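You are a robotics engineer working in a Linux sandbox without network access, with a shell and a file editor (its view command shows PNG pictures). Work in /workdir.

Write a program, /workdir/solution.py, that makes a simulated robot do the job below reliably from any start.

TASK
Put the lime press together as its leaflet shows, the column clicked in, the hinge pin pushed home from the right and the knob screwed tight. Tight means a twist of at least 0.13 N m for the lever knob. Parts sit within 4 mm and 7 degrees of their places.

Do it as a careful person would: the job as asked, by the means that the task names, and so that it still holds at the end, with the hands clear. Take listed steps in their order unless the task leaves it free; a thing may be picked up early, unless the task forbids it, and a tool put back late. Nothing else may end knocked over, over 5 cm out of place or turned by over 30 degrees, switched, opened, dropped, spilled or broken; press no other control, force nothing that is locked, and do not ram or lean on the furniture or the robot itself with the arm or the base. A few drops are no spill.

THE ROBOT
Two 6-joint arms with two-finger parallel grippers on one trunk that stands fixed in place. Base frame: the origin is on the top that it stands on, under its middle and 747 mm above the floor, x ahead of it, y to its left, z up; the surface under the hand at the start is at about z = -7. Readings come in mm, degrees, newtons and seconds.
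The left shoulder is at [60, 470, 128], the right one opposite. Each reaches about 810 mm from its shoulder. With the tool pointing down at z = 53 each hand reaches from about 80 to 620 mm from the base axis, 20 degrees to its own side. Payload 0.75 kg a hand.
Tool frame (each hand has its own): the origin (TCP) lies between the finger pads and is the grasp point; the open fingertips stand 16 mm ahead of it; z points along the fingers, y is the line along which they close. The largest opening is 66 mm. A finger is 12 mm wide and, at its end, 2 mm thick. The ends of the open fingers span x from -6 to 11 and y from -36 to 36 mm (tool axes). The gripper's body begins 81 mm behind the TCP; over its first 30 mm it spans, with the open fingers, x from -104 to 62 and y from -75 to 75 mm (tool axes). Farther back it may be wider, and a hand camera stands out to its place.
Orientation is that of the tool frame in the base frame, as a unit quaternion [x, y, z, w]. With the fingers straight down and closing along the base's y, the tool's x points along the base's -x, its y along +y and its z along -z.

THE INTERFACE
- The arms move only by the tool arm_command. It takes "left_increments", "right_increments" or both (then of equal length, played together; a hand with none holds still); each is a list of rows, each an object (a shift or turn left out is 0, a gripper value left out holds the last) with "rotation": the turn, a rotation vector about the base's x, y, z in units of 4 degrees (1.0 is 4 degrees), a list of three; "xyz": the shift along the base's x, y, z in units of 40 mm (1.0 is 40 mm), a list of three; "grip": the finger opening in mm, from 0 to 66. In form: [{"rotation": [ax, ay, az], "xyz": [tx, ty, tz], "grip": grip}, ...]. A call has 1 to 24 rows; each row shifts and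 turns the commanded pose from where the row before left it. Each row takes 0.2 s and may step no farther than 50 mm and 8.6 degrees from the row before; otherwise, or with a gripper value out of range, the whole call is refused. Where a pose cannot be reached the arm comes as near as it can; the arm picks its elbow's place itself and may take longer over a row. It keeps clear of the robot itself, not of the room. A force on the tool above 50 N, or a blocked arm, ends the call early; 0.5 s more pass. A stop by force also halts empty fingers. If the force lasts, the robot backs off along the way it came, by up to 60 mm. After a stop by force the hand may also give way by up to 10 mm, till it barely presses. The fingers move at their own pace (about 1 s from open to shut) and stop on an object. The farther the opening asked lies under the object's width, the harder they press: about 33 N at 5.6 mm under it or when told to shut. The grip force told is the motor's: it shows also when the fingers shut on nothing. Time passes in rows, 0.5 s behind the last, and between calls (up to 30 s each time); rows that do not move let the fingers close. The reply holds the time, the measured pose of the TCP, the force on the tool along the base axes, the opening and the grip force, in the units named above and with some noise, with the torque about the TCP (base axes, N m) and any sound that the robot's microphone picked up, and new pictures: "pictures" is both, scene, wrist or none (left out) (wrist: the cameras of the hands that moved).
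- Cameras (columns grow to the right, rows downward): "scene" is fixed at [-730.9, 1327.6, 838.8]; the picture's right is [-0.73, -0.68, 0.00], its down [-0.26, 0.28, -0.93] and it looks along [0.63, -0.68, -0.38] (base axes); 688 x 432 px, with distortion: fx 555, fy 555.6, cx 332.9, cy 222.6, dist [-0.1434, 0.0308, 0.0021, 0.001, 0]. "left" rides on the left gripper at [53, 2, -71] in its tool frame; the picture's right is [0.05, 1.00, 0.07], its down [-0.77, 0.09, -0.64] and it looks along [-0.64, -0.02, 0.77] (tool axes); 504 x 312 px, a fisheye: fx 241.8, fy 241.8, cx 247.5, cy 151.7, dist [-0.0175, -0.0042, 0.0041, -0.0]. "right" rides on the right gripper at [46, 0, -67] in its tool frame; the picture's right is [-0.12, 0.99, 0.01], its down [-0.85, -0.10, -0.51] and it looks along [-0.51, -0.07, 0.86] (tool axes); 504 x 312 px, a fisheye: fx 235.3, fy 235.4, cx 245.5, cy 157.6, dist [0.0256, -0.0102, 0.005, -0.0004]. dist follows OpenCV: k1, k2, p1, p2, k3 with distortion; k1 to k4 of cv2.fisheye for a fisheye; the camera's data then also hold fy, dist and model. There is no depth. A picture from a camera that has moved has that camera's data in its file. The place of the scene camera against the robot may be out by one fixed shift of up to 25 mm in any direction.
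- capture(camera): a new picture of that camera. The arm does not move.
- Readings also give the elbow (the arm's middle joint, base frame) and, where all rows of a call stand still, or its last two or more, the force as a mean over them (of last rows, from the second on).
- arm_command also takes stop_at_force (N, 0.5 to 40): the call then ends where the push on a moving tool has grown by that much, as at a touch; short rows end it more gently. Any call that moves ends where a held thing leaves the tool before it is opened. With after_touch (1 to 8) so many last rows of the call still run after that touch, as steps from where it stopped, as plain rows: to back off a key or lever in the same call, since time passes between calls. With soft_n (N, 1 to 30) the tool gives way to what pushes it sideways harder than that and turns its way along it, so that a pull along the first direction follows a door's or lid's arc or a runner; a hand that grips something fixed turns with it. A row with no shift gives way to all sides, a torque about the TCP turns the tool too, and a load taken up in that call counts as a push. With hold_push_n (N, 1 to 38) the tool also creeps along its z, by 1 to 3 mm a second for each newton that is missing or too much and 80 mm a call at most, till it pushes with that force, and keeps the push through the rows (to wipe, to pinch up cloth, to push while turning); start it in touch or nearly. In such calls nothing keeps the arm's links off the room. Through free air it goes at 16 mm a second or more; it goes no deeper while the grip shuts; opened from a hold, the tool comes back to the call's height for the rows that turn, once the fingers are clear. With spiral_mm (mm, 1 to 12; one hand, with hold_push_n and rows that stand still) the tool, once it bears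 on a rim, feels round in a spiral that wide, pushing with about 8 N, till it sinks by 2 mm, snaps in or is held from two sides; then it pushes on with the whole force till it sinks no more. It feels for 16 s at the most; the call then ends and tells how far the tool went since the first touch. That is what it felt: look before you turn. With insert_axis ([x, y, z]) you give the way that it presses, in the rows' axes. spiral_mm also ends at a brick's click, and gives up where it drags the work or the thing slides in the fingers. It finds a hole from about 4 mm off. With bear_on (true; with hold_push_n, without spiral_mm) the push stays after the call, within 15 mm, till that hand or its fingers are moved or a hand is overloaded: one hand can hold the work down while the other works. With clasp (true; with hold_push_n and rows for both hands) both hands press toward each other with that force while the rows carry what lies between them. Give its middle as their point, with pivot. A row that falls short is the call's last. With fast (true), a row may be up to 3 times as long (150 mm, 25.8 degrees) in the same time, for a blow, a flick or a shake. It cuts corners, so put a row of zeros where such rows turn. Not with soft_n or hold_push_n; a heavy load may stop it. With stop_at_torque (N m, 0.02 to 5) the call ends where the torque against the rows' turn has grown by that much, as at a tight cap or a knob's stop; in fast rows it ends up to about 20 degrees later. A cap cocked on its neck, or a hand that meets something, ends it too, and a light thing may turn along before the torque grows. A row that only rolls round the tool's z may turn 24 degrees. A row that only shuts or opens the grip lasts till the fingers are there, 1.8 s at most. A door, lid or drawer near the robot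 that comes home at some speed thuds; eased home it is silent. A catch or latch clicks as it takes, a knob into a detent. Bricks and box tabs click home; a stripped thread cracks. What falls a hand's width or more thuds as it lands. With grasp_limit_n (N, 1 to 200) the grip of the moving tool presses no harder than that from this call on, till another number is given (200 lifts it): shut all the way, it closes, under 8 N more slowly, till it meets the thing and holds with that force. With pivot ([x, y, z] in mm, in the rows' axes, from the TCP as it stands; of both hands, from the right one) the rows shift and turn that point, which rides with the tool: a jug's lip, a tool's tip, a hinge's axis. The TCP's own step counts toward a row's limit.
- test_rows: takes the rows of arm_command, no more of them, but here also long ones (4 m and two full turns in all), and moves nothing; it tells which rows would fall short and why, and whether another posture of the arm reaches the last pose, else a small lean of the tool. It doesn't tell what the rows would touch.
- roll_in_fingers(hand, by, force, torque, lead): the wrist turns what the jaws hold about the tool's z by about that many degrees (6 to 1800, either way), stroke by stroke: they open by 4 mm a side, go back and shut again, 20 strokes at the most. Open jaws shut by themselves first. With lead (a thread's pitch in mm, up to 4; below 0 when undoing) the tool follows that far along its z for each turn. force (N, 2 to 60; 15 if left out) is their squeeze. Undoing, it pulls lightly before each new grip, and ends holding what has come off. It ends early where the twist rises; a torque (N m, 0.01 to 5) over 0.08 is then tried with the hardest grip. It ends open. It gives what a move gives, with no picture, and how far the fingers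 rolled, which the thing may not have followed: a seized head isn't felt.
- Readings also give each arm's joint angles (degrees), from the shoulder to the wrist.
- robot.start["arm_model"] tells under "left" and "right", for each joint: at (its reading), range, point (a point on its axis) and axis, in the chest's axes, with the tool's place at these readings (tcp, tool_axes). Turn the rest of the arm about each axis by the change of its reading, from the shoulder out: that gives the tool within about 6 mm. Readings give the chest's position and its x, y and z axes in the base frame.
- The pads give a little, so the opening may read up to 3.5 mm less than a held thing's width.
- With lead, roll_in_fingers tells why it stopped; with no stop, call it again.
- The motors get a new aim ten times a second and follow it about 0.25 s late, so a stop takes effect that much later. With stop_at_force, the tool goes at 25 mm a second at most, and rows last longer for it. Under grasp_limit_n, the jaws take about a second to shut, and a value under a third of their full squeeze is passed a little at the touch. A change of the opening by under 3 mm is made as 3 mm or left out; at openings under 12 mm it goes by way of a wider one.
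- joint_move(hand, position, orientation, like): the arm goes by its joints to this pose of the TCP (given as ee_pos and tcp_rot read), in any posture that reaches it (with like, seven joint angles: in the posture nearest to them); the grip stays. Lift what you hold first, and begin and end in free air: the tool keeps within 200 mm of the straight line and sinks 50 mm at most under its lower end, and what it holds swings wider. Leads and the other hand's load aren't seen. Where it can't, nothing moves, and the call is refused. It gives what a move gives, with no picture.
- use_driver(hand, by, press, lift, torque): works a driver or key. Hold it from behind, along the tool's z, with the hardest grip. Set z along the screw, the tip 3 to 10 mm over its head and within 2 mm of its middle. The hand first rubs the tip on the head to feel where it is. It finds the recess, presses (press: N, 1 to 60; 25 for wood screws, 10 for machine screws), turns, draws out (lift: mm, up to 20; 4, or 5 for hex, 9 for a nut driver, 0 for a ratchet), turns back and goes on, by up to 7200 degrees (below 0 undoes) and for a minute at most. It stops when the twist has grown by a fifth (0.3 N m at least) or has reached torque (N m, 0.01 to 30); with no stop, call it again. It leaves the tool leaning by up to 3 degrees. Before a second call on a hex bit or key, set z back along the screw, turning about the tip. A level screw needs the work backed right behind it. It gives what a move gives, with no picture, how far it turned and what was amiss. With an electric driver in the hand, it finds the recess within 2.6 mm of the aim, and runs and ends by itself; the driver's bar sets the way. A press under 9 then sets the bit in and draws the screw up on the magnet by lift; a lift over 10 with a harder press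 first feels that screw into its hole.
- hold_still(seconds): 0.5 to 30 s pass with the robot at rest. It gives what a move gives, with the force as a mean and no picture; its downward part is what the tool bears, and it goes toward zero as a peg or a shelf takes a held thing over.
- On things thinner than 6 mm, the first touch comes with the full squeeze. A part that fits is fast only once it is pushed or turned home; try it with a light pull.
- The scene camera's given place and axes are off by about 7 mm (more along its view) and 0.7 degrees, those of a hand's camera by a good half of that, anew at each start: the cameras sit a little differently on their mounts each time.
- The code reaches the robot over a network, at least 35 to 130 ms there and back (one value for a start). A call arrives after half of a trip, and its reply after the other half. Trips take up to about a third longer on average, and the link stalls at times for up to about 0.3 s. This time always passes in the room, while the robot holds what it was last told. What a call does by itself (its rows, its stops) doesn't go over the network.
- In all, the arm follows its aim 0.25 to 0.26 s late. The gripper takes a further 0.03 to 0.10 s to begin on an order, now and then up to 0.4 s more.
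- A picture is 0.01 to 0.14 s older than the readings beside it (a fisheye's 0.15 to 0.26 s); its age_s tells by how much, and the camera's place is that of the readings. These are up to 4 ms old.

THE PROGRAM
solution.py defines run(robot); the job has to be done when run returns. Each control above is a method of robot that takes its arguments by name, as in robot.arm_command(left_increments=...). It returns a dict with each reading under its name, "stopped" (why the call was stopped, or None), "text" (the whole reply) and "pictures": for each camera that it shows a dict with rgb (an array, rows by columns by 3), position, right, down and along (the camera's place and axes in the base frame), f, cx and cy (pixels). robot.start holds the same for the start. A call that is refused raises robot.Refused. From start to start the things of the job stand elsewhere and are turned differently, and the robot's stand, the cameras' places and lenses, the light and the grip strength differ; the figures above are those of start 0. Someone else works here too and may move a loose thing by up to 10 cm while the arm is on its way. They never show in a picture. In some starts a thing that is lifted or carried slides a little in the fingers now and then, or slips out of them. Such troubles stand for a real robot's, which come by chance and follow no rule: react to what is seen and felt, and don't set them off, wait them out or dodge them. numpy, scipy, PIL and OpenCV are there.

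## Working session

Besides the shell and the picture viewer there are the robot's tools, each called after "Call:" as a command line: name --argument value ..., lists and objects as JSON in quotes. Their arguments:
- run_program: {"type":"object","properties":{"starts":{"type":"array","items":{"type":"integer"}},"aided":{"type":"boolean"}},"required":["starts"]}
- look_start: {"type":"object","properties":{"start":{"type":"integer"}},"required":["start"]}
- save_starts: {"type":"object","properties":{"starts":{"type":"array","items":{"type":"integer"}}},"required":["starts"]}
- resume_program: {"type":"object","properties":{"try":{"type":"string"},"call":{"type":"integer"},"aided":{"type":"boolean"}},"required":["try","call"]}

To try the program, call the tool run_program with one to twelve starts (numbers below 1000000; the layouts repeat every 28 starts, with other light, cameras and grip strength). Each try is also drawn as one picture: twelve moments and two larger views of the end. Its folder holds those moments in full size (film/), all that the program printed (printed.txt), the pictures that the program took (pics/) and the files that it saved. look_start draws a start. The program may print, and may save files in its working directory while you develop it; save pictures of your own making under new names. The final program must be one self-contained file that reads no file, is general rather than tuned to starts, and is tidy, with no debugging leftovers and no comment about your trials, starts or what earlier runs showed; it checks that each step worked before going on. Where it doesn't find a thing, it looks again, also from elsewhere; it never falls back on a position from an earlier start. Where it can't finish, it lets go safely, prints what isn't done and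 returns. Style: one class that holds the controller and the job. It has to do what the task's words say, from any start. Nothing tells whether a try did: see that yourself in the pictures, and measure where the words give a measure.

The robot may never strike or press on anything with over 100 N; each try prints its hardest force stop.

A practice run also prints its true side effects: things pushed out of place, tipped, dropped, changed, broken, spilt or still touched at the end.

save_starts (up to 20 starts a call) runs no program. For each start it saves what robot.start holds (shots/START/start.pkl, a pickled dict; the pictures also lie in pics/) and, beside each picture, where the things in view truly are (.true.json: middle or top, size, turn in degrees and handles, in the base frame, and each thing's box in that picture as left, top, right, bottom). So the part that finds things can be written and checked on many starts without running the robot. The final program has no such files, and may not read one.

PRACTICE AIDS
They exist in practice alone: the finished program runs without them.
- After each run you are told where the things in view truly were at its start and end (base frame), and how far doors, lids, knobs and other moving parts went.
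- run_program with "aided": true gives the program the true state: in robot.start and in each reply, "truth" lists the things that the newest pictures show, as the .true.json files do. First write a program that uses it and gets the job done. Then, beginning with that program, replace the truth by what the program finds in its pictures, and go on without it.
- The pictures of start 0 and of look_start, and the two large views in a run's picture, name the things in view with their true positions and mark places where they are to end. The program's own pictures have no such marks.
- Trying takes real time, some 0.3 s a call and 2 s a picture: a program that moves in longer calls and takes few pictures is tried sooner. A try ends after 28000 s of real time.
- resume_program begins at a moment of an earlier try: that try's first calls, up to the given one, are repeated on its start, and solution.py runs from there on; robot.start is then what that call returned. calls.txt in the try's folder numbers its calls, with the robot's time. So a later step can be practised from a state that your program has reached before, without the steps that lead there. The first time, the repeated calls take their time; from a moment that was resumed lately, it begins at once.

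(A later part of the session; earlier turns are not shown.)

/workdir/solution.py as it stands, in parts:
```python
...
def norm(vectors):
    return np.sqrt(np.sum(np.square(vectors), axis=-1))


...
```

Call:
run_program --starts '[50035,50036,50037,50038,50039,50040,50041,50042,50043,50044,50045,50046]'

```text
start 50035: the program ran to its end; ended at 1598 s after 1274 calls; force stops 0; side effects: none; picture: runs/085_start50035/film.png
truly, at the start (base frame, mm): lime press base middle [394.0, 10.0, 44.0], turned -158.0 degrees; steel juice cup middle [103.0, -45.0, 25.0], turned -52.0 degrees; funnel holder middle [436.0, -165.0, 13.0], turned -77.0 degrees; press funnel middle [526.0, 78.0, 19.0], turned -34.0 degrees; strainer cone middle [218.0, -24.0, 17.0], turned 49.0 degrees; return spring middle [533.0, -278.0, 22.0], turned 171.0 degrees; press head middle [280.0, -280.0, 16.0], turned 35.0 degrees; press lever middle [418.0, 220.0, 35.0], turned -104.0 degrees; hinge pin middle [299.0, 331.0, 8.0], turned -100.0 degrees; press column middle [414.0, 262.0, 95.0], turned 87.0 degrees; lever knob middle [132.0, 48.0, 14.0], turned 45.0 degrees; press parts rack middle [340.0, 225.0, 20.0], turned -93.0 degrees; green clay cup middle [293.0, 451.0, 25.0], turned -41.0 degrees
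truly, at the end (base frame, mm): lime press base middle [238.0, -5.0, 44.0], turned 3.0 degrees; steel juice cup middle [240.0, -30.0, 36.0], turned -108.0 degrees; funnel holder middle [237.0, 0.0, 101.0], turned 3.0 degrees; press funnel middle [239.0, -30.0, 90.0], turned 16.0 degrees; strainer cone middle [239.0, -30.0, 118.0], turned 21.0 degrees; return spring middle [236.0, 47.0, 138.0], turned -138.0 degrees; press head middle [238.0, 3.0, 176.0], turned 3.0 degrees; press lever middle [239.0, -28.0, 217.0], turned 3.0 degrees; hinge pin middle [238.0, 47.0, 218.0], turned 2.0 degrees; press column middle [235.0, 47.0, 143.0], turned 3.0 degrees; lever knob middle [243.0, -104.0, 244.0], turned -14.0 degrees; yellow clay cup middle [242.0, 578.0, 25.0], turned -81.0 degrees; press parts rack middle [339.0, 226.0, 20.0], turned -92.0 degrees; blue clay cup middle [338.0, 621.0, 25.0], turned -83.0 degrees
Trying again, as the holder isn't where it was.
The lime press is put together.

start 50036: the program ran to its end; ended at 1863 s after 1312 calls; force stops 0; side effects: none; picture: runs/085_start50036/film.png
truly, at the start (base frame, mm): lime press base middle [247.0, -92.0, 38.0], turned -75.0 degrees; steel juice cup middle [512.0, -79.0, 19.0], turned 71.0 degrees; funnel holder middle [301.0, -384.0, 6.0], turned -107.0 degrees; press funnel middle [502.0, 65.0, 12.0], turned -128.0 degrees; strainer cone middle [376.0, -2.0, 11.0], turned -55.0 degrees; return spring middle [328.0, -288.0, 16.0], turned 102.0 degrees; press head middle [474.0, -242.0, 9.0], turned -104.0 degrees; press lever middle [638.0, 182.0, 18.0], turned 17.0 degrees; hinge pin middle [355.0, 202.0, 12.0], turned 65.0 degrees; press column middle [451.0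, 203.0, 90.0], turned 75.0 degrees; lever knob middle [209.0, 163.0, 8.0], turned -103.0 degrees; press parts rack middle [369.0, 181.0, 13.0], turned -105.0 degrees; lime press leaflet middle [664.0, -245.0, 131.0], turned -89.0 degrees; green clay cup middle [352.0, 447.0, 18.0], turned -132.0 degrees
truly, at the end (base frame, mm): lime press base middle [209.0, -15.0, 38.0], turned -46.0 degrees; steel juice cup middle [191.0, -33.0, 30.0], turned 120.0 degrees; funnel holder middle [212.0, -11.0, 96.0], turned -46.0 degrees; press funnel middle [190.0, -32.0, 85.0], turned -71.0 degrees; strainer cone middle [191.0, -31.0, 113.0], turned -65.0 degrees; return spring middle [246.0, 21.0, 133.0], turned -127.0 degrees; press head middle [215.0, -10.0, 172.0], turned -46.0 degrees; press lever middle [191.0, -32.0, 213.0], turned -46.0 degrees; hinge pin middle [249.0, 18.0, 215.0], turned -46.0 degrees; press column middle [246.0, 21.0, 138.0], turned -46.0 degrees; lever knob middle [135.0, -86.0, 240.0], turned -87.0 degrees; green clay cup middle [352.0, 447.0, 18.0], turned -132.0 degrees; yellow clay cup middle [305.0, 555.0, 18.0], turned -98.0 degrees; blue clay cup middle [386.0, 574.0, 18.0], turned -68.0 degrees; press parts rack middle [368.0, 182.0, 13.0], turned -104.0 degrees
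Trying again, as the base doesn't slide.
Trying again, as the base doesn't slide.
Trying again, as the base doesn't slide.
Trying again, as the base doesn't slide.
Trying again, as the funnel has slipped out of the fingers.
Trying again, as the cone isn't where it was.
The lime press is put together.

start 50037: the program ran to its end; ended at 1358 s after 1054 calls; force stops 0; side effects: none; picture: runs/085_start50037/film.png
truly, at the start (base frame, mm): lime press base middle [315.0, -7.0, 41.0], turned 84.0 degrees; steel juice cup middle [240.0, -180.0, 23.0], turned -42.0 degrees; funnel holder middle [376.0, -202.0, 12.0], turned -80.0 degrees; press funnel middle [477.0, 255.0, 18.0], turned 100.0 degrees; strainer cone middle [376.0, -429.0, 16.0], turned 165.0 degrees; return spring middle [155.0, -245.0, 21.0], turned 46.0 degrees; press head middle [161.0, -46.0, 15.0], turned -25.0 degrees; press lever middle [187.0, 170.0, 23.0], turned -127.0 degrees; hinge pin middle [327.0, 291.0, 8.0], turned -2.0 degrees; press column middle [499.0, 172.0, 89.0], turned 84.0 degrees; lever knob middle [95.0, 77.0, 14.0], turned 129.0 degrees; press parts rack middle [427.0, 141.0, 19.0], turned -96.0 degrees; lime press leaflet middle [563.0, -352.0, 130.0], turned -98.0 degrees; green clay cup middle [333.0, 395.0, 27.0], turned -129.0 degrees; blue clay cup middle [436.0, 483.0, 27.0], turned -43.0 degrees; yellow clay cup middle [332.0, 499.0, 27.0], turned -133.0 degrees
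truly, at the end (base frame, mm): lime press base middle [263.0, -36.0, 41.0], turned 44.0 degrees; steel juice cup middle [280.0, -53.0, 34.0], turned 1.0 degrees; funnel holder middle [260.0, -33.0, 95.0], turned 44.0 degrees; press funnel middle [280.0, -55.0, 85.0], turned -48.0 degrees; strainer cone middle [280.0, -55.0, 111.0], turned -155.0 degrees; return spring middle [229.0, -2.0, 129.0], turned 75.0 degrees; press head middle [258.0, -31.0, 164.0], turned 44.0 degrees; press lever middle [279.0, -52.0, 203.0], turned 44.0 degrees; hinge pin middle [232.0, 0.0, 204.0], turned 44.0 degrees; press column middle [230.0, -2.0, 133.0], turned 44.0 degrees; lever knob middle [329.0, -103.0, 227.0], turned -66.0 degrees; green clay cup middle [333.0, 395.0, 27.0], turned -129.0 degrees; yellow clay cup middle [332.0, 499.0, 27.0], turned -133.0 degrees; blue clay cup middle [436.0, 483.0, 27.0], turned -43.0 degrees; lime press leaflet middle [563.0, -352.0, 130.0], turned -98.0 degrees
Trying again, as the base isn't where it was.
The lime press is put together.

start 50038: the program ran to its end; ended at 1550 s after 1211 calls; force stops 0; side effects: none; picture: runs/085_start50038/film.png
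truly, at the start (base frame, mm): lime press base middle [458.0, -62.0, 36.0], turned -171.0 degrees; steel juice cup middle [477.0, -298.0, 17.0], turned 171.0 degrees; funnel holder middle [314.0, -238.0, 5.0], turned 133.0 degrees; press funnel middle [212.0, -43.0, 11.0], turned -8.0 degrees; strainer cone middle [318.0, -71.0, 10.0], turned -80.0 degrees; return spring middle [128.0, -104.0, 14.0], turned -162.0 degrees; press head middle [357.0, -426.0, 8.0], turned 175.0 degrees; press lever middle [533.0, 118.0, 17.0], turned 81.0 degrees; hinge pin middle [228.0, 41.0, 11.0], turned -22.0 degrees; press column middle [384.0, 158.0, 87.0], turned 98.0 degrees; lever knob middle [154.0, 71.0, 7.0], turned 145.0 degrees; press parts rack middle [319.0, 107.0, 12.0], turned -82.0 degrees; lime press leaflet middle [675.0, -312.0, 127.0], turned -86.0 degrees; green clay cup middle [304.0, 358.0, 19.0], turned -85.0 degrees
truly, at the end (base frame, mm): lime press base middle [345.0, -68.0, 36.0], turned 1.0 degrees; steel juice cup middle [346.0, -93.0, 29.0], turned -161.0 degrees; funnel holder middle [345.0, -64.0, 93.0], turned 1.0 degrees; press funnel middle [346.0, -93.0, 83.0], turned 0.0 degrees; strainer cone middle [346.0, -94.0, 110.0], turned -169.0 degrees; return spring middle [345.0, -17.0, 129.0], turned -132.0 degrees; press head middle [345.0, -61.0, 167.0], turned 1.0 degrees; press lever middle [346.0, -91.0, 207.0], turned 1.0 degrees; hinge pin middle [348.0, -17.0, 209.0], turned 1.0 degrees; press column middle [344.0, -17.0, 134.0], turned 1.0 degrees; lever knob middle [348.0, -167.0, 233.0], turned -58.0 degrees; green clay cup middle [304.0, 358.0, 19.0], turned -85.0 degrees; yellow clay cup middle [220.0, 469.0, 19.0], turned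 -53.0 degrees; blue clay cup middle [391.0, 480.0, 19.0], turned -42.0 degrees
Trying again, as the base doesn't slide.
Trying again, as the cup has slipped out of the fingers.
The lime press is put together.

start 50039: the program ran to its end; ended at 1433 s after 1150 calls; force stops 0; side effects: none; picture: runs/085_start50039/film.png
truly, at the start (base frame, mm): lime press base middle [255.0, -73.0, 37.0], turned -92.0 degrees; steel juice cup middle [82.0, -281.0, 19.0], turned 86.0 degrees; funnel holder middle [346.0, -231.0, 7.0], turned -72.0 degrees; press funnel middle [151.0, 224.0, 11.0], turned -22.0 degrees; strainer cone middle [196.0, -366.0, 12.0], turned 127.0 degrees; return spring middle [190.0, -211.0, 16.0], turned -123.0 degrees; press head middle [332.0, -409.0, 10.0], turned -73.0 degrees; press lever middle [499.0, -26.0, 18.0], turned -127.0 degrees; hinge pin middle [379.0, 159.0, 3.0], turned 124.0 degrees; press column middle [304.0, 162.0, 87.0], turned 89.0 degrees; lever knob middle [124.0, -67.0, 9.0], turned 91.0 degrees; blue clay cup middle [372.0, 481.0, 21.0], turned -127.0 degrees; yellow clay cup middle [290.0, 502.0, 21.0], turned -98.0 degrees; green clay cup middle [293.0, 368.0, 21.0], turned -56.0 degrees; deck rest middle [405.0, 703.0, 0.0], turned 80.0 degrees; tasting carrier leaflet middle [622.0, 693.0, 135.0], turned -95.0 degrees
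truly, at the end (base frame, mm): lime press base middle [208.0, -50.0, 37.0], turned -98.0 degrees; steel juice cup middle [183.0, -46.0, 30.0], turned -25.0 degrees; funnel holder middle [212.0, -50.0, 93.0], turned -98.0 degrees; press funnel middle [183.0, -45.0, 83.0], turned 165.0 degrees; strainer cone middle [183.0, -45.0, 110.0], turned 164.0 degrees; return spring middle [257.0, -57.0, 129.0], turned -104.0 degrees; press head middle [215.0, -51.0, 166.0], turned -99.0 degrees; press lever middle [185.0, -46.0, 206.0], turned -99.0 degrees; hinge pin middle [257.0, -61.0, 207.0], turned -98.0 degrees; press column middle [258.0, -57.0, 134.0], turned 81.0 degrees; lever knob middle [112.0, -34.0, 232.0], turned 82.0 degrees; green clay cup middle [293.0, 368.0, 21.0], turned -56.0 degrees; yellow clay cup middle [290.0, 502.0, 21.0], turned -98.0 degrees; blue clay cup middle [372.0, 481.0, 21.0], turned -127.0 degrees; lime press leaflet middle [533.0, -368.0, 135.0], turned -95.0 degrees; press parts rack middle [233.0, 122.0, 14.0], turned -90.0 degrees
The lime press is put together.

start 50040: the program ran to its end; ended at 1747 s after 1318 calls; force stops 0; side effects: none; picture: runs/085_start50040/film.png
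truly, at the start (base frame, mm): lime press base middle [350.0, -57.0, 36.0], turned -102.0 degrees; steel juice cup middle [107.0, -114.0, 17.0], turned 133.0 degrees; funnel holder middle [354.0, -247.0, 5.0], turned -134.0 degrees; press funnel middle [195.0, 188.0, 11.0], turned -73.0 degrees; strainer cone middle [152.0, -301.0, 10.0], turned -80.0 degrees; return spring middle [177.0, -216.0, 14.0], turned 150.0 degrees; press head middle [373.0, -368.0, 8.0], turned 107.0 degrees; press lever middle [533.0, 129.0, 17.0], turned -50.0 degrees; hinge pin middle [368.0, 125.0, 11.0], turned 130.0 degrees; press column middle [418.0, 148.0, 88.0], turned 68.0 degrees; lever knob middle [147.0, 2.0, 7.0], turned -104.0 degrees; blue clay cup middle [431.0, 477.0, 16.0], turned -62.0 degrees; lime press leaflet middle [561.0, -386.0, 127.0], turned -97.0 degrees; yellow clay cup middle [339.0, 542.0, 16.0], turned -37.0 degrees; green clay cup middle [352.0, 382.0, 16.0], turned -113.0 degrees; deck rest middle [430.0, 734.0, -3.0], turned -102.0 degrees
truly, at the end (base frame, mm): lime press base middle [238.0, -108.0, 36.0], turned 31.0 degrees; steel juice cup middle [252.0, -129.0, 29.0], turned 151.0 degrees; funnel holder middle [235.0, -104.0, 94.0], turned 31.0 degrees; press funnel middle [251.0, -130.0, 83.0], turned -75.0 degrees; strainer cone middle [251.0, -129.0, 111.0], turned 27.0 degrees; return spring middle [211.0, -63.0, 130.0], turned 153.0 degrees; press head middle [234.0, -101.0, 169.0], turned 31.0 degrees; press lever middle [251.0, -128.0, 210.0], turned 32.0 degrees; hinge pin middle [214.0, -62.0, 211.0], turned 30.0 degrees; press column middle [211.0, -64.0, 135.0], turned 31.0 degrees; lever knob middle [291.0, -193.0, 237.0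], turned 66.0 degrees; green clay cup middle [352.0, 382.0, 16.0], turned -113.0 degrees; yellow clay cup middle [339.0, 542.0, 16.0], turned -37.0 degrees; blue clay cup middle [431.0, 477.0, 16.0], turned -62.0 degrees; lime press leaflet middle [561.0, -386.0, 127.0], turned -97.0 degrees; press parts rack middle [334.0, 137.0, 12.0], turned -112.0 degrees
Trying again, as the base has slipped out of the fingers.
The lime press is put together.

start 50041: the program ran to its end; ended at 1560 s after 1223 calls; force stops 0; side effects: none; picture: runs/085_start50041/film.png
truly, at the start (base frame, mm): lime press base middle [400.0, -262.0, 36.0], turned 176.0 degrees; steel juice cup middle [119.0, -194.0, 19.0], turned 87.0 degrees; funnel holder middle [503.0, -73.0, 7.0], turned -27.0 degrees; press funnel middle [180.0, 32.0, 13.0], turned -166.0 degrees; strainer cone middle [149.0, -342.0, 12.0], turned 21.0 degrees; return spring middle [333.0, -425.0, 16.0], turned 101.0 degrees; press head middle [431.0, -470.0, 10.0], turned 25.0 degrees; press lever middle [326.0, -43.0, 18.0], turned 100.0 degrees; hinge pin middle [260.0, 136.0, 4.0], turned -9.0 degrees; press column middle [476.0, 135.0, 83.0], turned 98.0 degrees; lever knob middle [204.0, -45.0, 9.0], turned -150.0 degrees; blue clay cup middle [335.0, 459.0, 20.0], turned -139.0 degrees; green clay cup middle [342.0, 311.0, 20.0], turned -78.0 degrees; deck rest middle [380.0, 633.0, 1.0], turned -95.0 degrees; tasting carrier leaflet middle [592.0, 675.0, 126.0], turned -90.0 degrees; yellow clay cup middle [182.0, 387.0, 20.0], turned -137.0 degrees
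truly, at the end (base frame, mm): lime press base middle [221.0, -175.0, 36.0], turned -6.0 degrees; steel juice cup middle [219.0, -199.0, 29.0], turned 70.0 degrees; funnel holder middle [222.0, -171.0, 88.0], turned -6.0 degrees; press funnel middle [218.0, -198.0, 79.0], turned 160.0 degrees; strainer cone middle [217.0, -198.0, 104.0], turned -68.0 degrees; return spring middle [226.0, -128.0, 121.0], turned 85.0 degrees; press head middle [222.0, -168.0, 157.0], turned -6.0 degrees; press lever middle [219.0, -196.0, 194.0], turned -6.0 degrees; hinge pin middle [229.0, -128.0, 195.0], turned -7.0 degrees; press column middle [226.0, -128.0, 126.0], turned -6.0 degrees; lever knob middle [212.0, -265.0, 218.0], turned -87.0 degrees; blue clay cup middle [335.0, 459.0, 20.0], turned -139.0 degrees; green clay cup middle [342.0, 311.0, 20.0], turned -78.0 degrees; yellow clay cup middle [182.0, 387.0, 20.0], turned -137.0 degrees; deck rest middle [380.0, 633.0, 1.0], turned -95.0 degrees
Trying again, as the cone isn't where it was.
The lime press is put together.

start 50042: the program ran to its end; ended at 1491 s after 1197 calls; force stops 0; side effects: none; picture: runs/085_start50042/film.png
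truly, at the start (base frame, mm): lime press base middle [344.0, -84.0, 35.0], turned -85.0 degrees; steel juice cup middle [193.0, -68.0, 17.0], turned 150.0 degrees; funnel holder middle [272.0, -248.0, 5.0], turned -93.0 degrees; press funnel middle [549.0, 165.0, 11.0], turned 99.0 degrees; strainer cone middle [10.0, -181.0, 10.0], turned -119.0 degrees; return spring middle [195.0, -443.0, 14.0], turned 80.0 degrees; press head middle [335.0, -363.0, 8.0], turned -87.0 degrees; press lever middle [393.0, 144.0, 26.0], turned 68.0 degrees; hinge pin middle [459.0, 217.0, 4.0], turned 88.0 degrees; press column middle [489.0, 165.0, 85.0], turned 70.0 degrees; lever knob middle [239.0, 48.0, 7.0], turned -89.0 degrees; press parts rack middle [409.0, 151.0, 12.0], turned -110.0 degrees; lime press leaflet middle [561.0, -326.0, 125.0], turned -91.0 degrees; green clay cup middle [341.0, 409.0, 19.0], turned -128.0 degrees
truly, at the end (base frame, mm): lime press base middle [341.0, -33.0, 35.0], turned 5.0 degrees; steel juice cup middle [343.0, -57.0, 28.0], turned 110.0 degrees; funnel holder middle [341.0, -29.0, 90.0], turned 5.0 degrees; press funnel middle [343.0, -59.0, 80.0], turned 165.0 degrees; strainer cone middle [343.0, -58.0, 107.0], turned -173.0 degrees; return spring middle [337.0, 16.0, 126.0], turned -1.0 degrees; press head middle [341.0, -26.0, 163.0], turned 5.0 degrees; press lever middle [343.0, -55.0, 203.0], turned 4.0 degrees; hinge pin middle [340.0, 17.0, 203.0], turned 5.0 degrees; press column middle [337.0, 16.0, 131.0], turned 5.0 degrees; lever knob middle [348.0, -129.0, 228.0], turned -69.0 degrees; green clay cup middle [341.0, 409.0, 19.0], turned -128.0 degrees; yellow clay cup middle [287.0, 520.0, 19.0], turned -100.0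 degrees; blue clay cup middle [366.0, 493.0, 19.0], turned -119.0 degrees; lime press leaflet middle [561.0, -326.0, 125.0], turned -91.0 degrees; press parts rack middle [409.0, 152.0, 12.0], turned -110.0 degrees
Trying again, as the base doesn't slide.
The lime press is put together.

start 50043: the program ran to its end; ended at 1533 s after 1203 calls; force stops 0; side effects: none; picture: runs/085_start50043/film.png
truly, at the start (base frame, mm): lime press base middle [349.0, -48.0, 39.0], turned -98.0 degrees; steel juice cup middle [201.0, -142.0, 20.0], turned 109.0 degrees; funnel holder middle [420.0, -200.0, 8.0], turned -83.0 degrees; press funnel middle [467.0, 222.0, 14.0], turned 89.0 degrees; strainer cone middle [71.0, -87.0, 13.0], turned 50.0 degrees; return spring middle [327.0, -360.0, 17.0], turned 38.0 degrees; press head middle [439.0, -304.0, 11.0], turned -93.0 degrees; press lever middle [510.0, 28.0, 20.0], turned -20.0 degrees; hinge pin middle [278.0, 271.0, 4.0], turned -10.0 degrees; press column middle [392.0, 196.0, 89.0], turned 99.0 degrees; lever knob middle [165.0, -13.0, 10.0], turned -137.0 degrees; press parts rack middle [323.0, 151.0, 15.0], turned -87.0 degrees; lime press leaflet middle [607.0, -357.0, 118.0], turned -89.0 degrees; green clay cup middle [318.0, 409.0, 20.0], turned -80.0 degrees
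truly, at the end (base frame, mm): lime press base middle [313.0, -45.0, 39.0], turned -4.0 degrees; steel juice cup middle [312.0, -70.0, 31.0], turned 59.0 degrees; funnel holder middle [314.0, -41.0, 95.0], turned -4.0 degrees; press funnel middle [312.0, -70.0, 84.0], turned 123.0 degrees; strainer cone middle [312.0, -70.0, 111.0], turned 3.0 degrees; return spring middle [317.0, 5.0, 131.0], turned -172.0 degrees; press head middle [314.0, -38.0, 169.0], turned -4.0 degrees; press lever middle [311.0, -68.0, 210.0], turned -4.0 degrees; hinge pin middle [320.0, 5.0, 211.0], turned -6.0 degrees; press column middle [317.0, 5.0, 136.0], turned -4.0 degrees; lever knob middle [306.0, -144.0, 235.0], turned -15.0 degrees; green clay cup middle [318.0, 409.0, 20.0], turned -80.0 degrees; yellow clay cup middle [270.0, 530.0, 20.0], turned -108.0 degrees; press parts rack middle [323.0, 152.0, 15.0], turned -86.0 degrees; lime press leaflet middle [607.0, -357.0, 118.0], turned -89.0 degrees
Trying again, as the base doesn't slide.
Trying again, as the funnel isn't where it was.
The lime press is put together.

start 50044: the program ran to its end; ended at 1526 s after 1163 calls; force stops 0; side effects: none; picture: runs/085_start50044/film.png
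truly, at the start (base frame, mm): lime press base middle [332.0, -3.0, 33.0], turned -90.0 degrees; steel juice cup middle [159.0, -28.0, 16.0], turned -73.0 degrees; funnel holder middle [380.0, -235.0, 4.0], turned -99.0 degrees; press funnel middle [226.0, 282.0, 10.0], turned 53.0 degrees; strainer cone middle [82.0, -155.0, 9.0], turned -53.0 degrees; return spring middle [307.0, -475.0, 13.0], turned -75.0 degrees; press head middle [364.0, -388.0, 7.0], turned -158.0 degrees; press lever middle [535.0, 52.0, 15.0], turned 101.0 degrees; hinge pin middle [390.0, 264.0, 0.0], turned 104.0 degrees; press column middle [432.0, 194.0, 81.0], turned 81.0 degrees; lever knob middle [117.0, 118.0, 6.0], turned -109.0 degrees; press parts rack middle [359.0, 166.0, 11.0], turned -99.0 degrees; lime press leaflet middle [612.0, -294.0, 135.0], turned -93.0 degrees; green clay cup middle [339.0, 438.0, 16.0], turned -94.0 degrees
truly, at the end (base frame, mm): lime press base middle [305.0, -6.0, 33.0], turned 7.0 degrees; steel juice cup middle [308.0, -29.0, 26.0], turned -125.0 degrees; funnel holder middle [305.0, -2.0, 86.0], turned 7.0 degrees; press funnel middle [308.0, -28.0, 77.0], turned 37.0 degrees; strainer cone middle [308.0, -27.0, 102.0], turned -33.0 degrees; return spring middle [299.0, 41.0, 120.0], turned -83.0 degrees; press head middle [305.0, 1.0, 156.0], turned 7.0 degrees; press lever middle [308.0, -27.0, 194.0], turned 8.0 degrees; hinge pin middle [302.0, 42.0, 196.0], turned 7.0 degrees; press column middle [299.0, 42.0, 125.0], turned 7.0 degrees; lever knob middle [318.0, -98.0, 218.0], turned 105.0 degrees; green clay cup middle [339.0, 438.0, 16.0], turned -94.0 degrees; yellow clay cup middle [227.0, 577.0, 16.0], turned -80.0 degrees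; blue clay cup middle [346.0, 610.0, 16.0], turned -110.0 degrees; press parts rack middle [359.0, 168.0, 11.0], turned -99.0 degrees; lime press leaflet middle [612.0, -294.0, 135.0], turned -93.0 degrees
The lime press is put together.

start 50045: the program ran to its end; ended at 1593 s after 1267 calls; force stops 0; side effects: none; picture: runs/085_start50045/film.png
truly, at the start (base frame, mm): lime press base middle [303.0, -169.0, 45.0], turned 75.0 degrees; steel juice cup middle [145.0, -156.0, 26.0], turned 102.0 degrees; funnel holder middle [402.0, -329.0, 13.0], turned 168.0 degrees; press funnel middle [406.0, 40.0, 30.0], turned 144.0 degrees; strainer cone middle [166.0, -289.0, 18.0], turned 108.0 degrees; return spring middle [295.0, -304.0, 23.0], turned -109.0 degrees; press head middle [287.0, -453.0, 17.0], turned 18.0 degrees; press lever middle [115.0, 58.0, 25.0], turned 166.0 degrees; hinge pin middle [374.0, 181.0, 20.0], turned -117.0 degrees; press column middle [455.0, 186.0, 97.0], turned 123.0 degrees; lever knob middle [296.0, -54.0, 15.0], turned -180.0 degrees; blue clay cup middle [420.0, 463.0, 24.0], turned -76.0 degrees; green clay cup middle [302.0, 425.0, 24.0], turned -128.0 degrees; yellow clay cup middle [244.0, 504.0, 24.0], turned -119.0 degrees; deck rest middle [419.0, 685.0, 5.0], turned -91.0 degrees; lime press leaflet middle [610.0, -383.0, 132.0], turned -91.0 degrees
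truly, at the end (base frame, mm): lime press base middle [269.0, -112.0, 45.0], turned 45.0 degrees; steel juice cup middle [288.0, -129.0, 37.0], turned 88.0 degrees; funnel holder middle [266.0, -108.0, 103.0], turned 45.0 degrees; press funnel middle [287.0, -129.0, 92.0], turned 179.0 degrees; strainer cone middle [287.0, -128.0, 120.0], turned 89.0 degrees; return spring middle [231.0, -75.0, 140.0], turned -53.0 degrees; press head middle [264.0, -106.0, 178.0], turned 45.0 degrees; press lever middle [286.0, -129.0, 220.0], turned 45.0 degrees; hinge pin middle [235.0, -73.0, 221.0], turned 43.0 degrees; press column middle [232.0, -75.0, 145.0], turned 45.0 degrees; lever knob middle [341.0, -183.0, 246.0], turned 117.0 degrees; green clay cup middle [302.0, 425.0, 24.0], turned -128.0 degrees; yellow clay cup middle [244.0, 504.0, 24.0], turned -119.0 degrees; blue clay cup middle [420.0, 463.0, 24.0], turned -76.0 degrees; lime press leaflet middle [610.0, -383.0, 132.0], turned -91.0 degrees
Trying again, as the right arm was stopped: row 22 (row 22: joint 5 at its end (1 is at the shoulder); short by 6.0 mm and 2.0 degrees).
The lime press is put together.

start 50046: the program ran to its end; ended at 1726 s after 1304 calls; force stops 0; side effects: none; picture: runs/085_start50046/film.png
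truly, at the start (base frame, mm): lime press base middle [354.0, -112.0, 34.0], turned -81.0 degrees; steel juice cup middle [193.0, -338.0, 17.0], turned -165.0 degrees; funnel holder middle [577.0, -100.0, 6.0], turned -150.0 degrees; press funnel middle [205.0, 58.0, 11.0], turned 171.0 degrees; strainer cone middle [472.0, -195.0, 10.0], turned 3.0 degrees; return spring middle [216.0, -435.0, 14.0], turned -126.0 degrees; press head middle [341.0, -390.0, 9.0], turned 127.0 degrees; press lever middle [527.0, 166.0, 16.0], turned 161.0 degrees; hinge pin middle [380.0, 72.0, 11.0], turned -120.0 degrees; press column middle [416.0, 116.0, 80.0], turned 89.0 degrees; lever knob middle [215.0, -183.0, 8.0], turned -178.0 degrees; blue clay cup middle [463.0, 436.0, 21.0], turned -64.0 degrees; yellow clay cup middle [271.0, 414.0, 21.0], turned -62.0 degrees; green clay cup middle [358.0, 306.0, 21.0], turned -130.0 degrees; lime press leaflet middle [600.0, -414.0, 134.0], turned -94.0 degrees; deck rest middle [456.0, 723.0, 0.0], turned -109.0 degrees
truly, at the end (base frame, mm): lime press base middle [257.0, -97.0, 34.0], turned -125.0 degrees; steel juice cup middle [239.0, -83.0, 27.0], turned 47.0 degrees; funnel holder middle [260.0, -99.0, 85.0], turned -125.0 degrees; press funnel middle [239.0, -84.0, 76.0], turned -151.0 degrees; strainer cone middle [238.0, -83.0, 100.0], turned -47.0 degrees; return spring middle [295.0, -123.0, 118.0], turned 67.0 degrees; press head middle [262.0, -101.0, 153.0], turned -125.0 degrees; press lever middle [239.0, -84.0, 190.0], turned -125.0 degrees; hinge pin middle [293.0, -125.0, 191.0], turned -125.0 degrees; press column middle [295.0, -123.0, 123.0], turned 55.0 degrees; lever knob middle [182.0, -45.0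, 213.0], turned -69.0 degrees; yellow clay cup middle [271.0, 414.0, 21.0], turned -62.0 degrees; green clay cup middle [358.0, 306.0, 21.0], turned -130.0 degrees; blue clay cup middle [463.0, 436.0, 21.0], turned -64.0 degrees; lime press leaflet middle [600.0, -414.0, 134.0], turned -94.0 degrees
Trying again, as the holder has slipped out of the fingers.
Trying again, as the spring has slipped out of the fingers.
Trying again, as the knob has slipped out of the fingers.
Trying again, as the left arm was stopped: stopped in row 1 (right hand): the held thing left the tool; the commanded pose is now the measured one.
The lime press is put together.
```

```bash
cd /workdir && cmp solution.py runs/085_start50046/solution.py && cmp solution.py dev/solution_085.py && echo same && cat > dev/t68.py <<'E'
import numpy as np
np.set_printoptions(precision=1,suppress=True,linewidth=200)
N='cup holder funnel cone spring head lever pin column knob'.split()
# base x y z yaw, then the parts' true middles, as run 085 reported them
D={
50035:"238 -5 44 3  240 -30 36  237 0 101  239 -30 90  239 -30 118  236 47 138  238 3 176  239 -28 217  238 47 218  235 47 143  243 -104 244",
50036:"209 -15 38 -46  191 -33 30  212 -11 96  190 -32 85  191 -31 113  246 21 133  215 -10 172  191 -32 213  249 18 215  246 21 138  135 -86 240",
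50037:"263 -36 41 44  280 -53 34  260 -33 95  280 -55 85  280 -55 111  229 -2 129  258 -31 164  279 -52 203  232 0 204  230 -2 133  329 -103 227",
50038:"345 -68 36 1  346 -93 29  345 -64 93  346 -93 83  346 -94 110  345 -17 129  345 -61 167  346 -91 207  348 -17 209  344 -17 134  348 -167 233",
50039:"208 -50 37 -98  183 -46 30  212 -50 93  183 -45 83  183 -45 110  257 -57 129  215 -51 166  185 -46 206  257 -61 207  258 -57 134  112 -34 232",
50040:"238 -108 36 31  252 -129 29  235 -104 94  251 -130 83  251 -129 111  211 -63 130  234 -101 169  251 -128 210  214 -62 211  211 -64 135  291 -193 237",
50041:"221 -175 36 -6  219 -199 29  222 -171 88  218 -198 79  217 -198 104  226 -128 121  222 -168 157  219 -196 194  229 -128 195  226 -128 126  212 -265 218",
50042:"341 -33 35 5  343 -57 28  341 -29 90  343 -59 80  343 -58 107  337 16 126  341 -26 163  343 -55 203  340 17 203  337 16 131  348 -129 228",
50043:"313 -45 39 -4  312 -70 31  314 -41 95  312 -70 84  312 -70 111  317 5 131  314 -38 169  311 -68 210  320 5 211  317 5 136  306 -144 235",
50044:"305 -6 33 7  308 -29 26  305 -2 86  308 -28 77  308 -27 102  299 41 120  305 1 156  308 -27 194  302 42 196  299 42 125  318 -98 218",
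50045:"269 -112 45 45  288 -129 37  266 -108 103  287 -129 92  287 -128 120  231 -75 140  264 -106 178  286 -129 220  235 -73 221  232 -75 145  341 -183 246",
50046:"257 -97 34 -125  239 -83 27  260 -99 85  239 -84 76  238 -83 100  295 -123 118  262 -101 153  239 -84 190  293 -125 191  295 -123 123  182 -45 213"}
L=[];S=[]
for k,s in D.items():
    v=np.array(s.split(),float);a=np.radians(v[3]-90);R=np.array([[np.cos(a),-np.sin(a),0],[np.sin(a),np.cos(a),0],[0,0,1]])
    P=(v[4:].reshape(-1,3)-v[:3])@R;L.append(P);S.append(np.linalg.norm(P))
L=np.array(L);S=np.array(S)/np.mean(S);M=np.median(L/S[:,None,None],0)
M[[i for i,n in enumerate(N) if n!='pin'],1]=0
print('mm from the centre line / scaled median place:',N)
for k,P,s in zip(D,L,S): print(k,np.linalg.norm(P-s*M,axis=1),'pin side',round(P[7,1]-P[8,1],1))
E
python3 dev/t68.py
```

```text
same
mm from the centre line / scaled median place: ['cup', 'holder', 'funnel', 'cone', 'spring', 'head', 'lever', 'pin', 'column', 'knob']
50035 [0.8 1.  0.8 0.6 1.1 0.7 0.6 1.  0.7 1.1] pin side 3.0
50036 [0.5 0.9 1.  2.  0.4 0.6 1.  0.8 0.6 1.3] pin side 4.2
50037 [0.6 0.6 2.1 2.  0.9 0.7 0.7 0.7 0.9 1.2] pin side 2.8
50038 [0.8 0.5 0.9 1.  0.9 0.5 0.9 0.6 0.1 1.3] pin side 4.0
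50039 [0.9 0.7 1.7 1.6 0.7 0.4 0.8 0.8 0.4 2.5] pin side 4.1
50040 [1.4 0.9 0.2 1.  1.  0.5 0.9 0.5 0.7 1.8] pin side 3.6
50041 [1.2 0.6 0.7 1.6 0.8 0.5 0.5 0.7 0.5 0.9] pin side 3.0
50042 [0.5 0.5 1.6 0.5 0.6 0.7 0.9 0.7 0.7 1.5] pin side 3.1
50043 [0.9 0.8 1.2 1.4 0.7 0.6 0.8 0.5 0.7 0.9] pin side 3.0
50044 [0.3 0.5 1.5 2.5 0.5 0.9 0.8 1.  0.6 1.7] pin side 3.0
50045 [1.5 0.9 1.1 2.2 1.5 0.9 0.3 0.2 0.4 0.8] pin side 3.5
50046 [1.2 0.5 0.7 1.3 0.7 0.6 1.1 1.  0.5 1.4] pin side 2.8
```

View /workdir/runs/085_start50046/film.png

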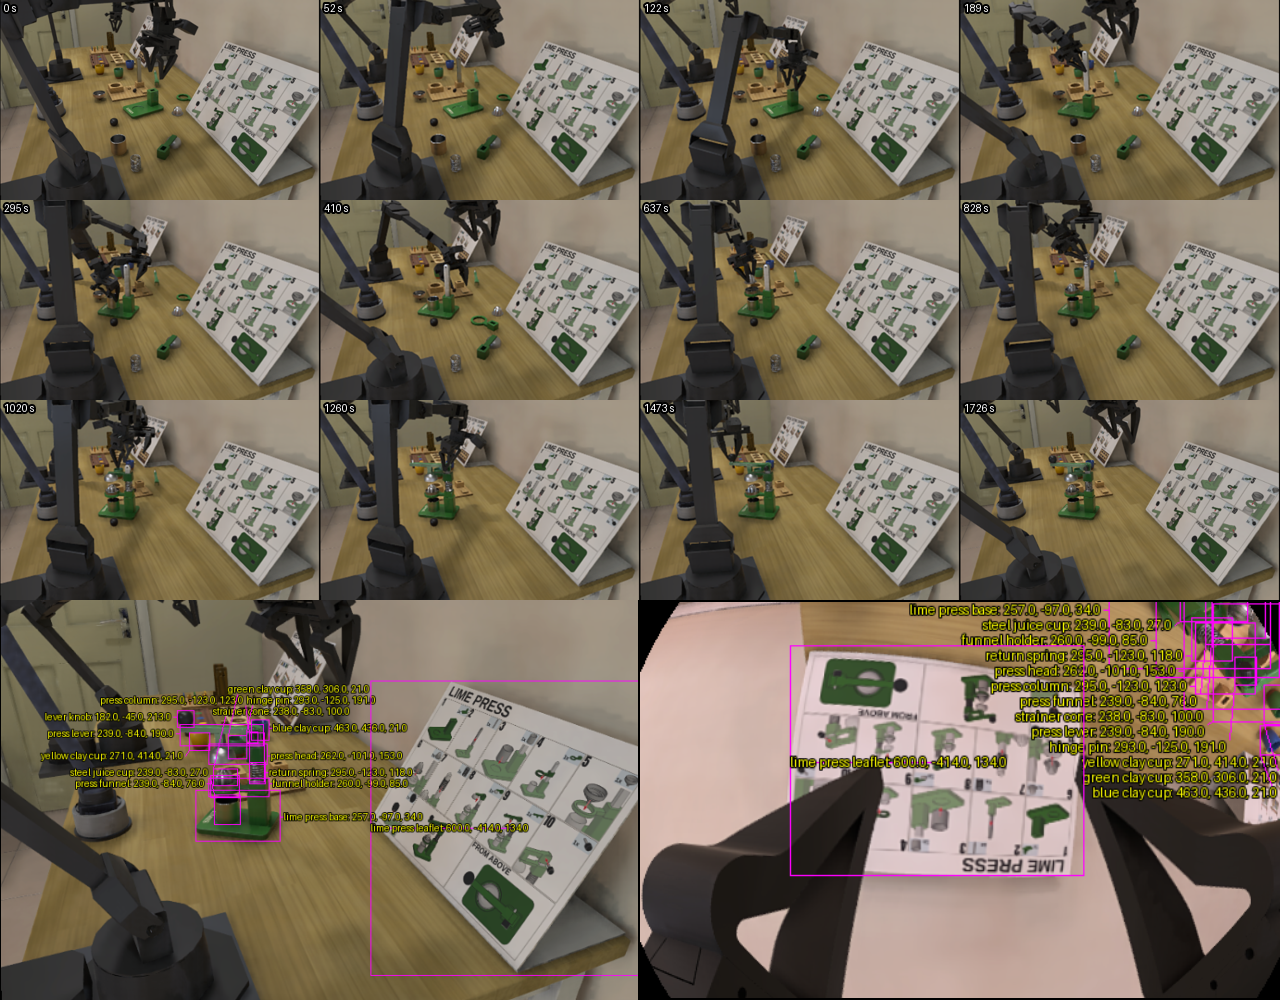

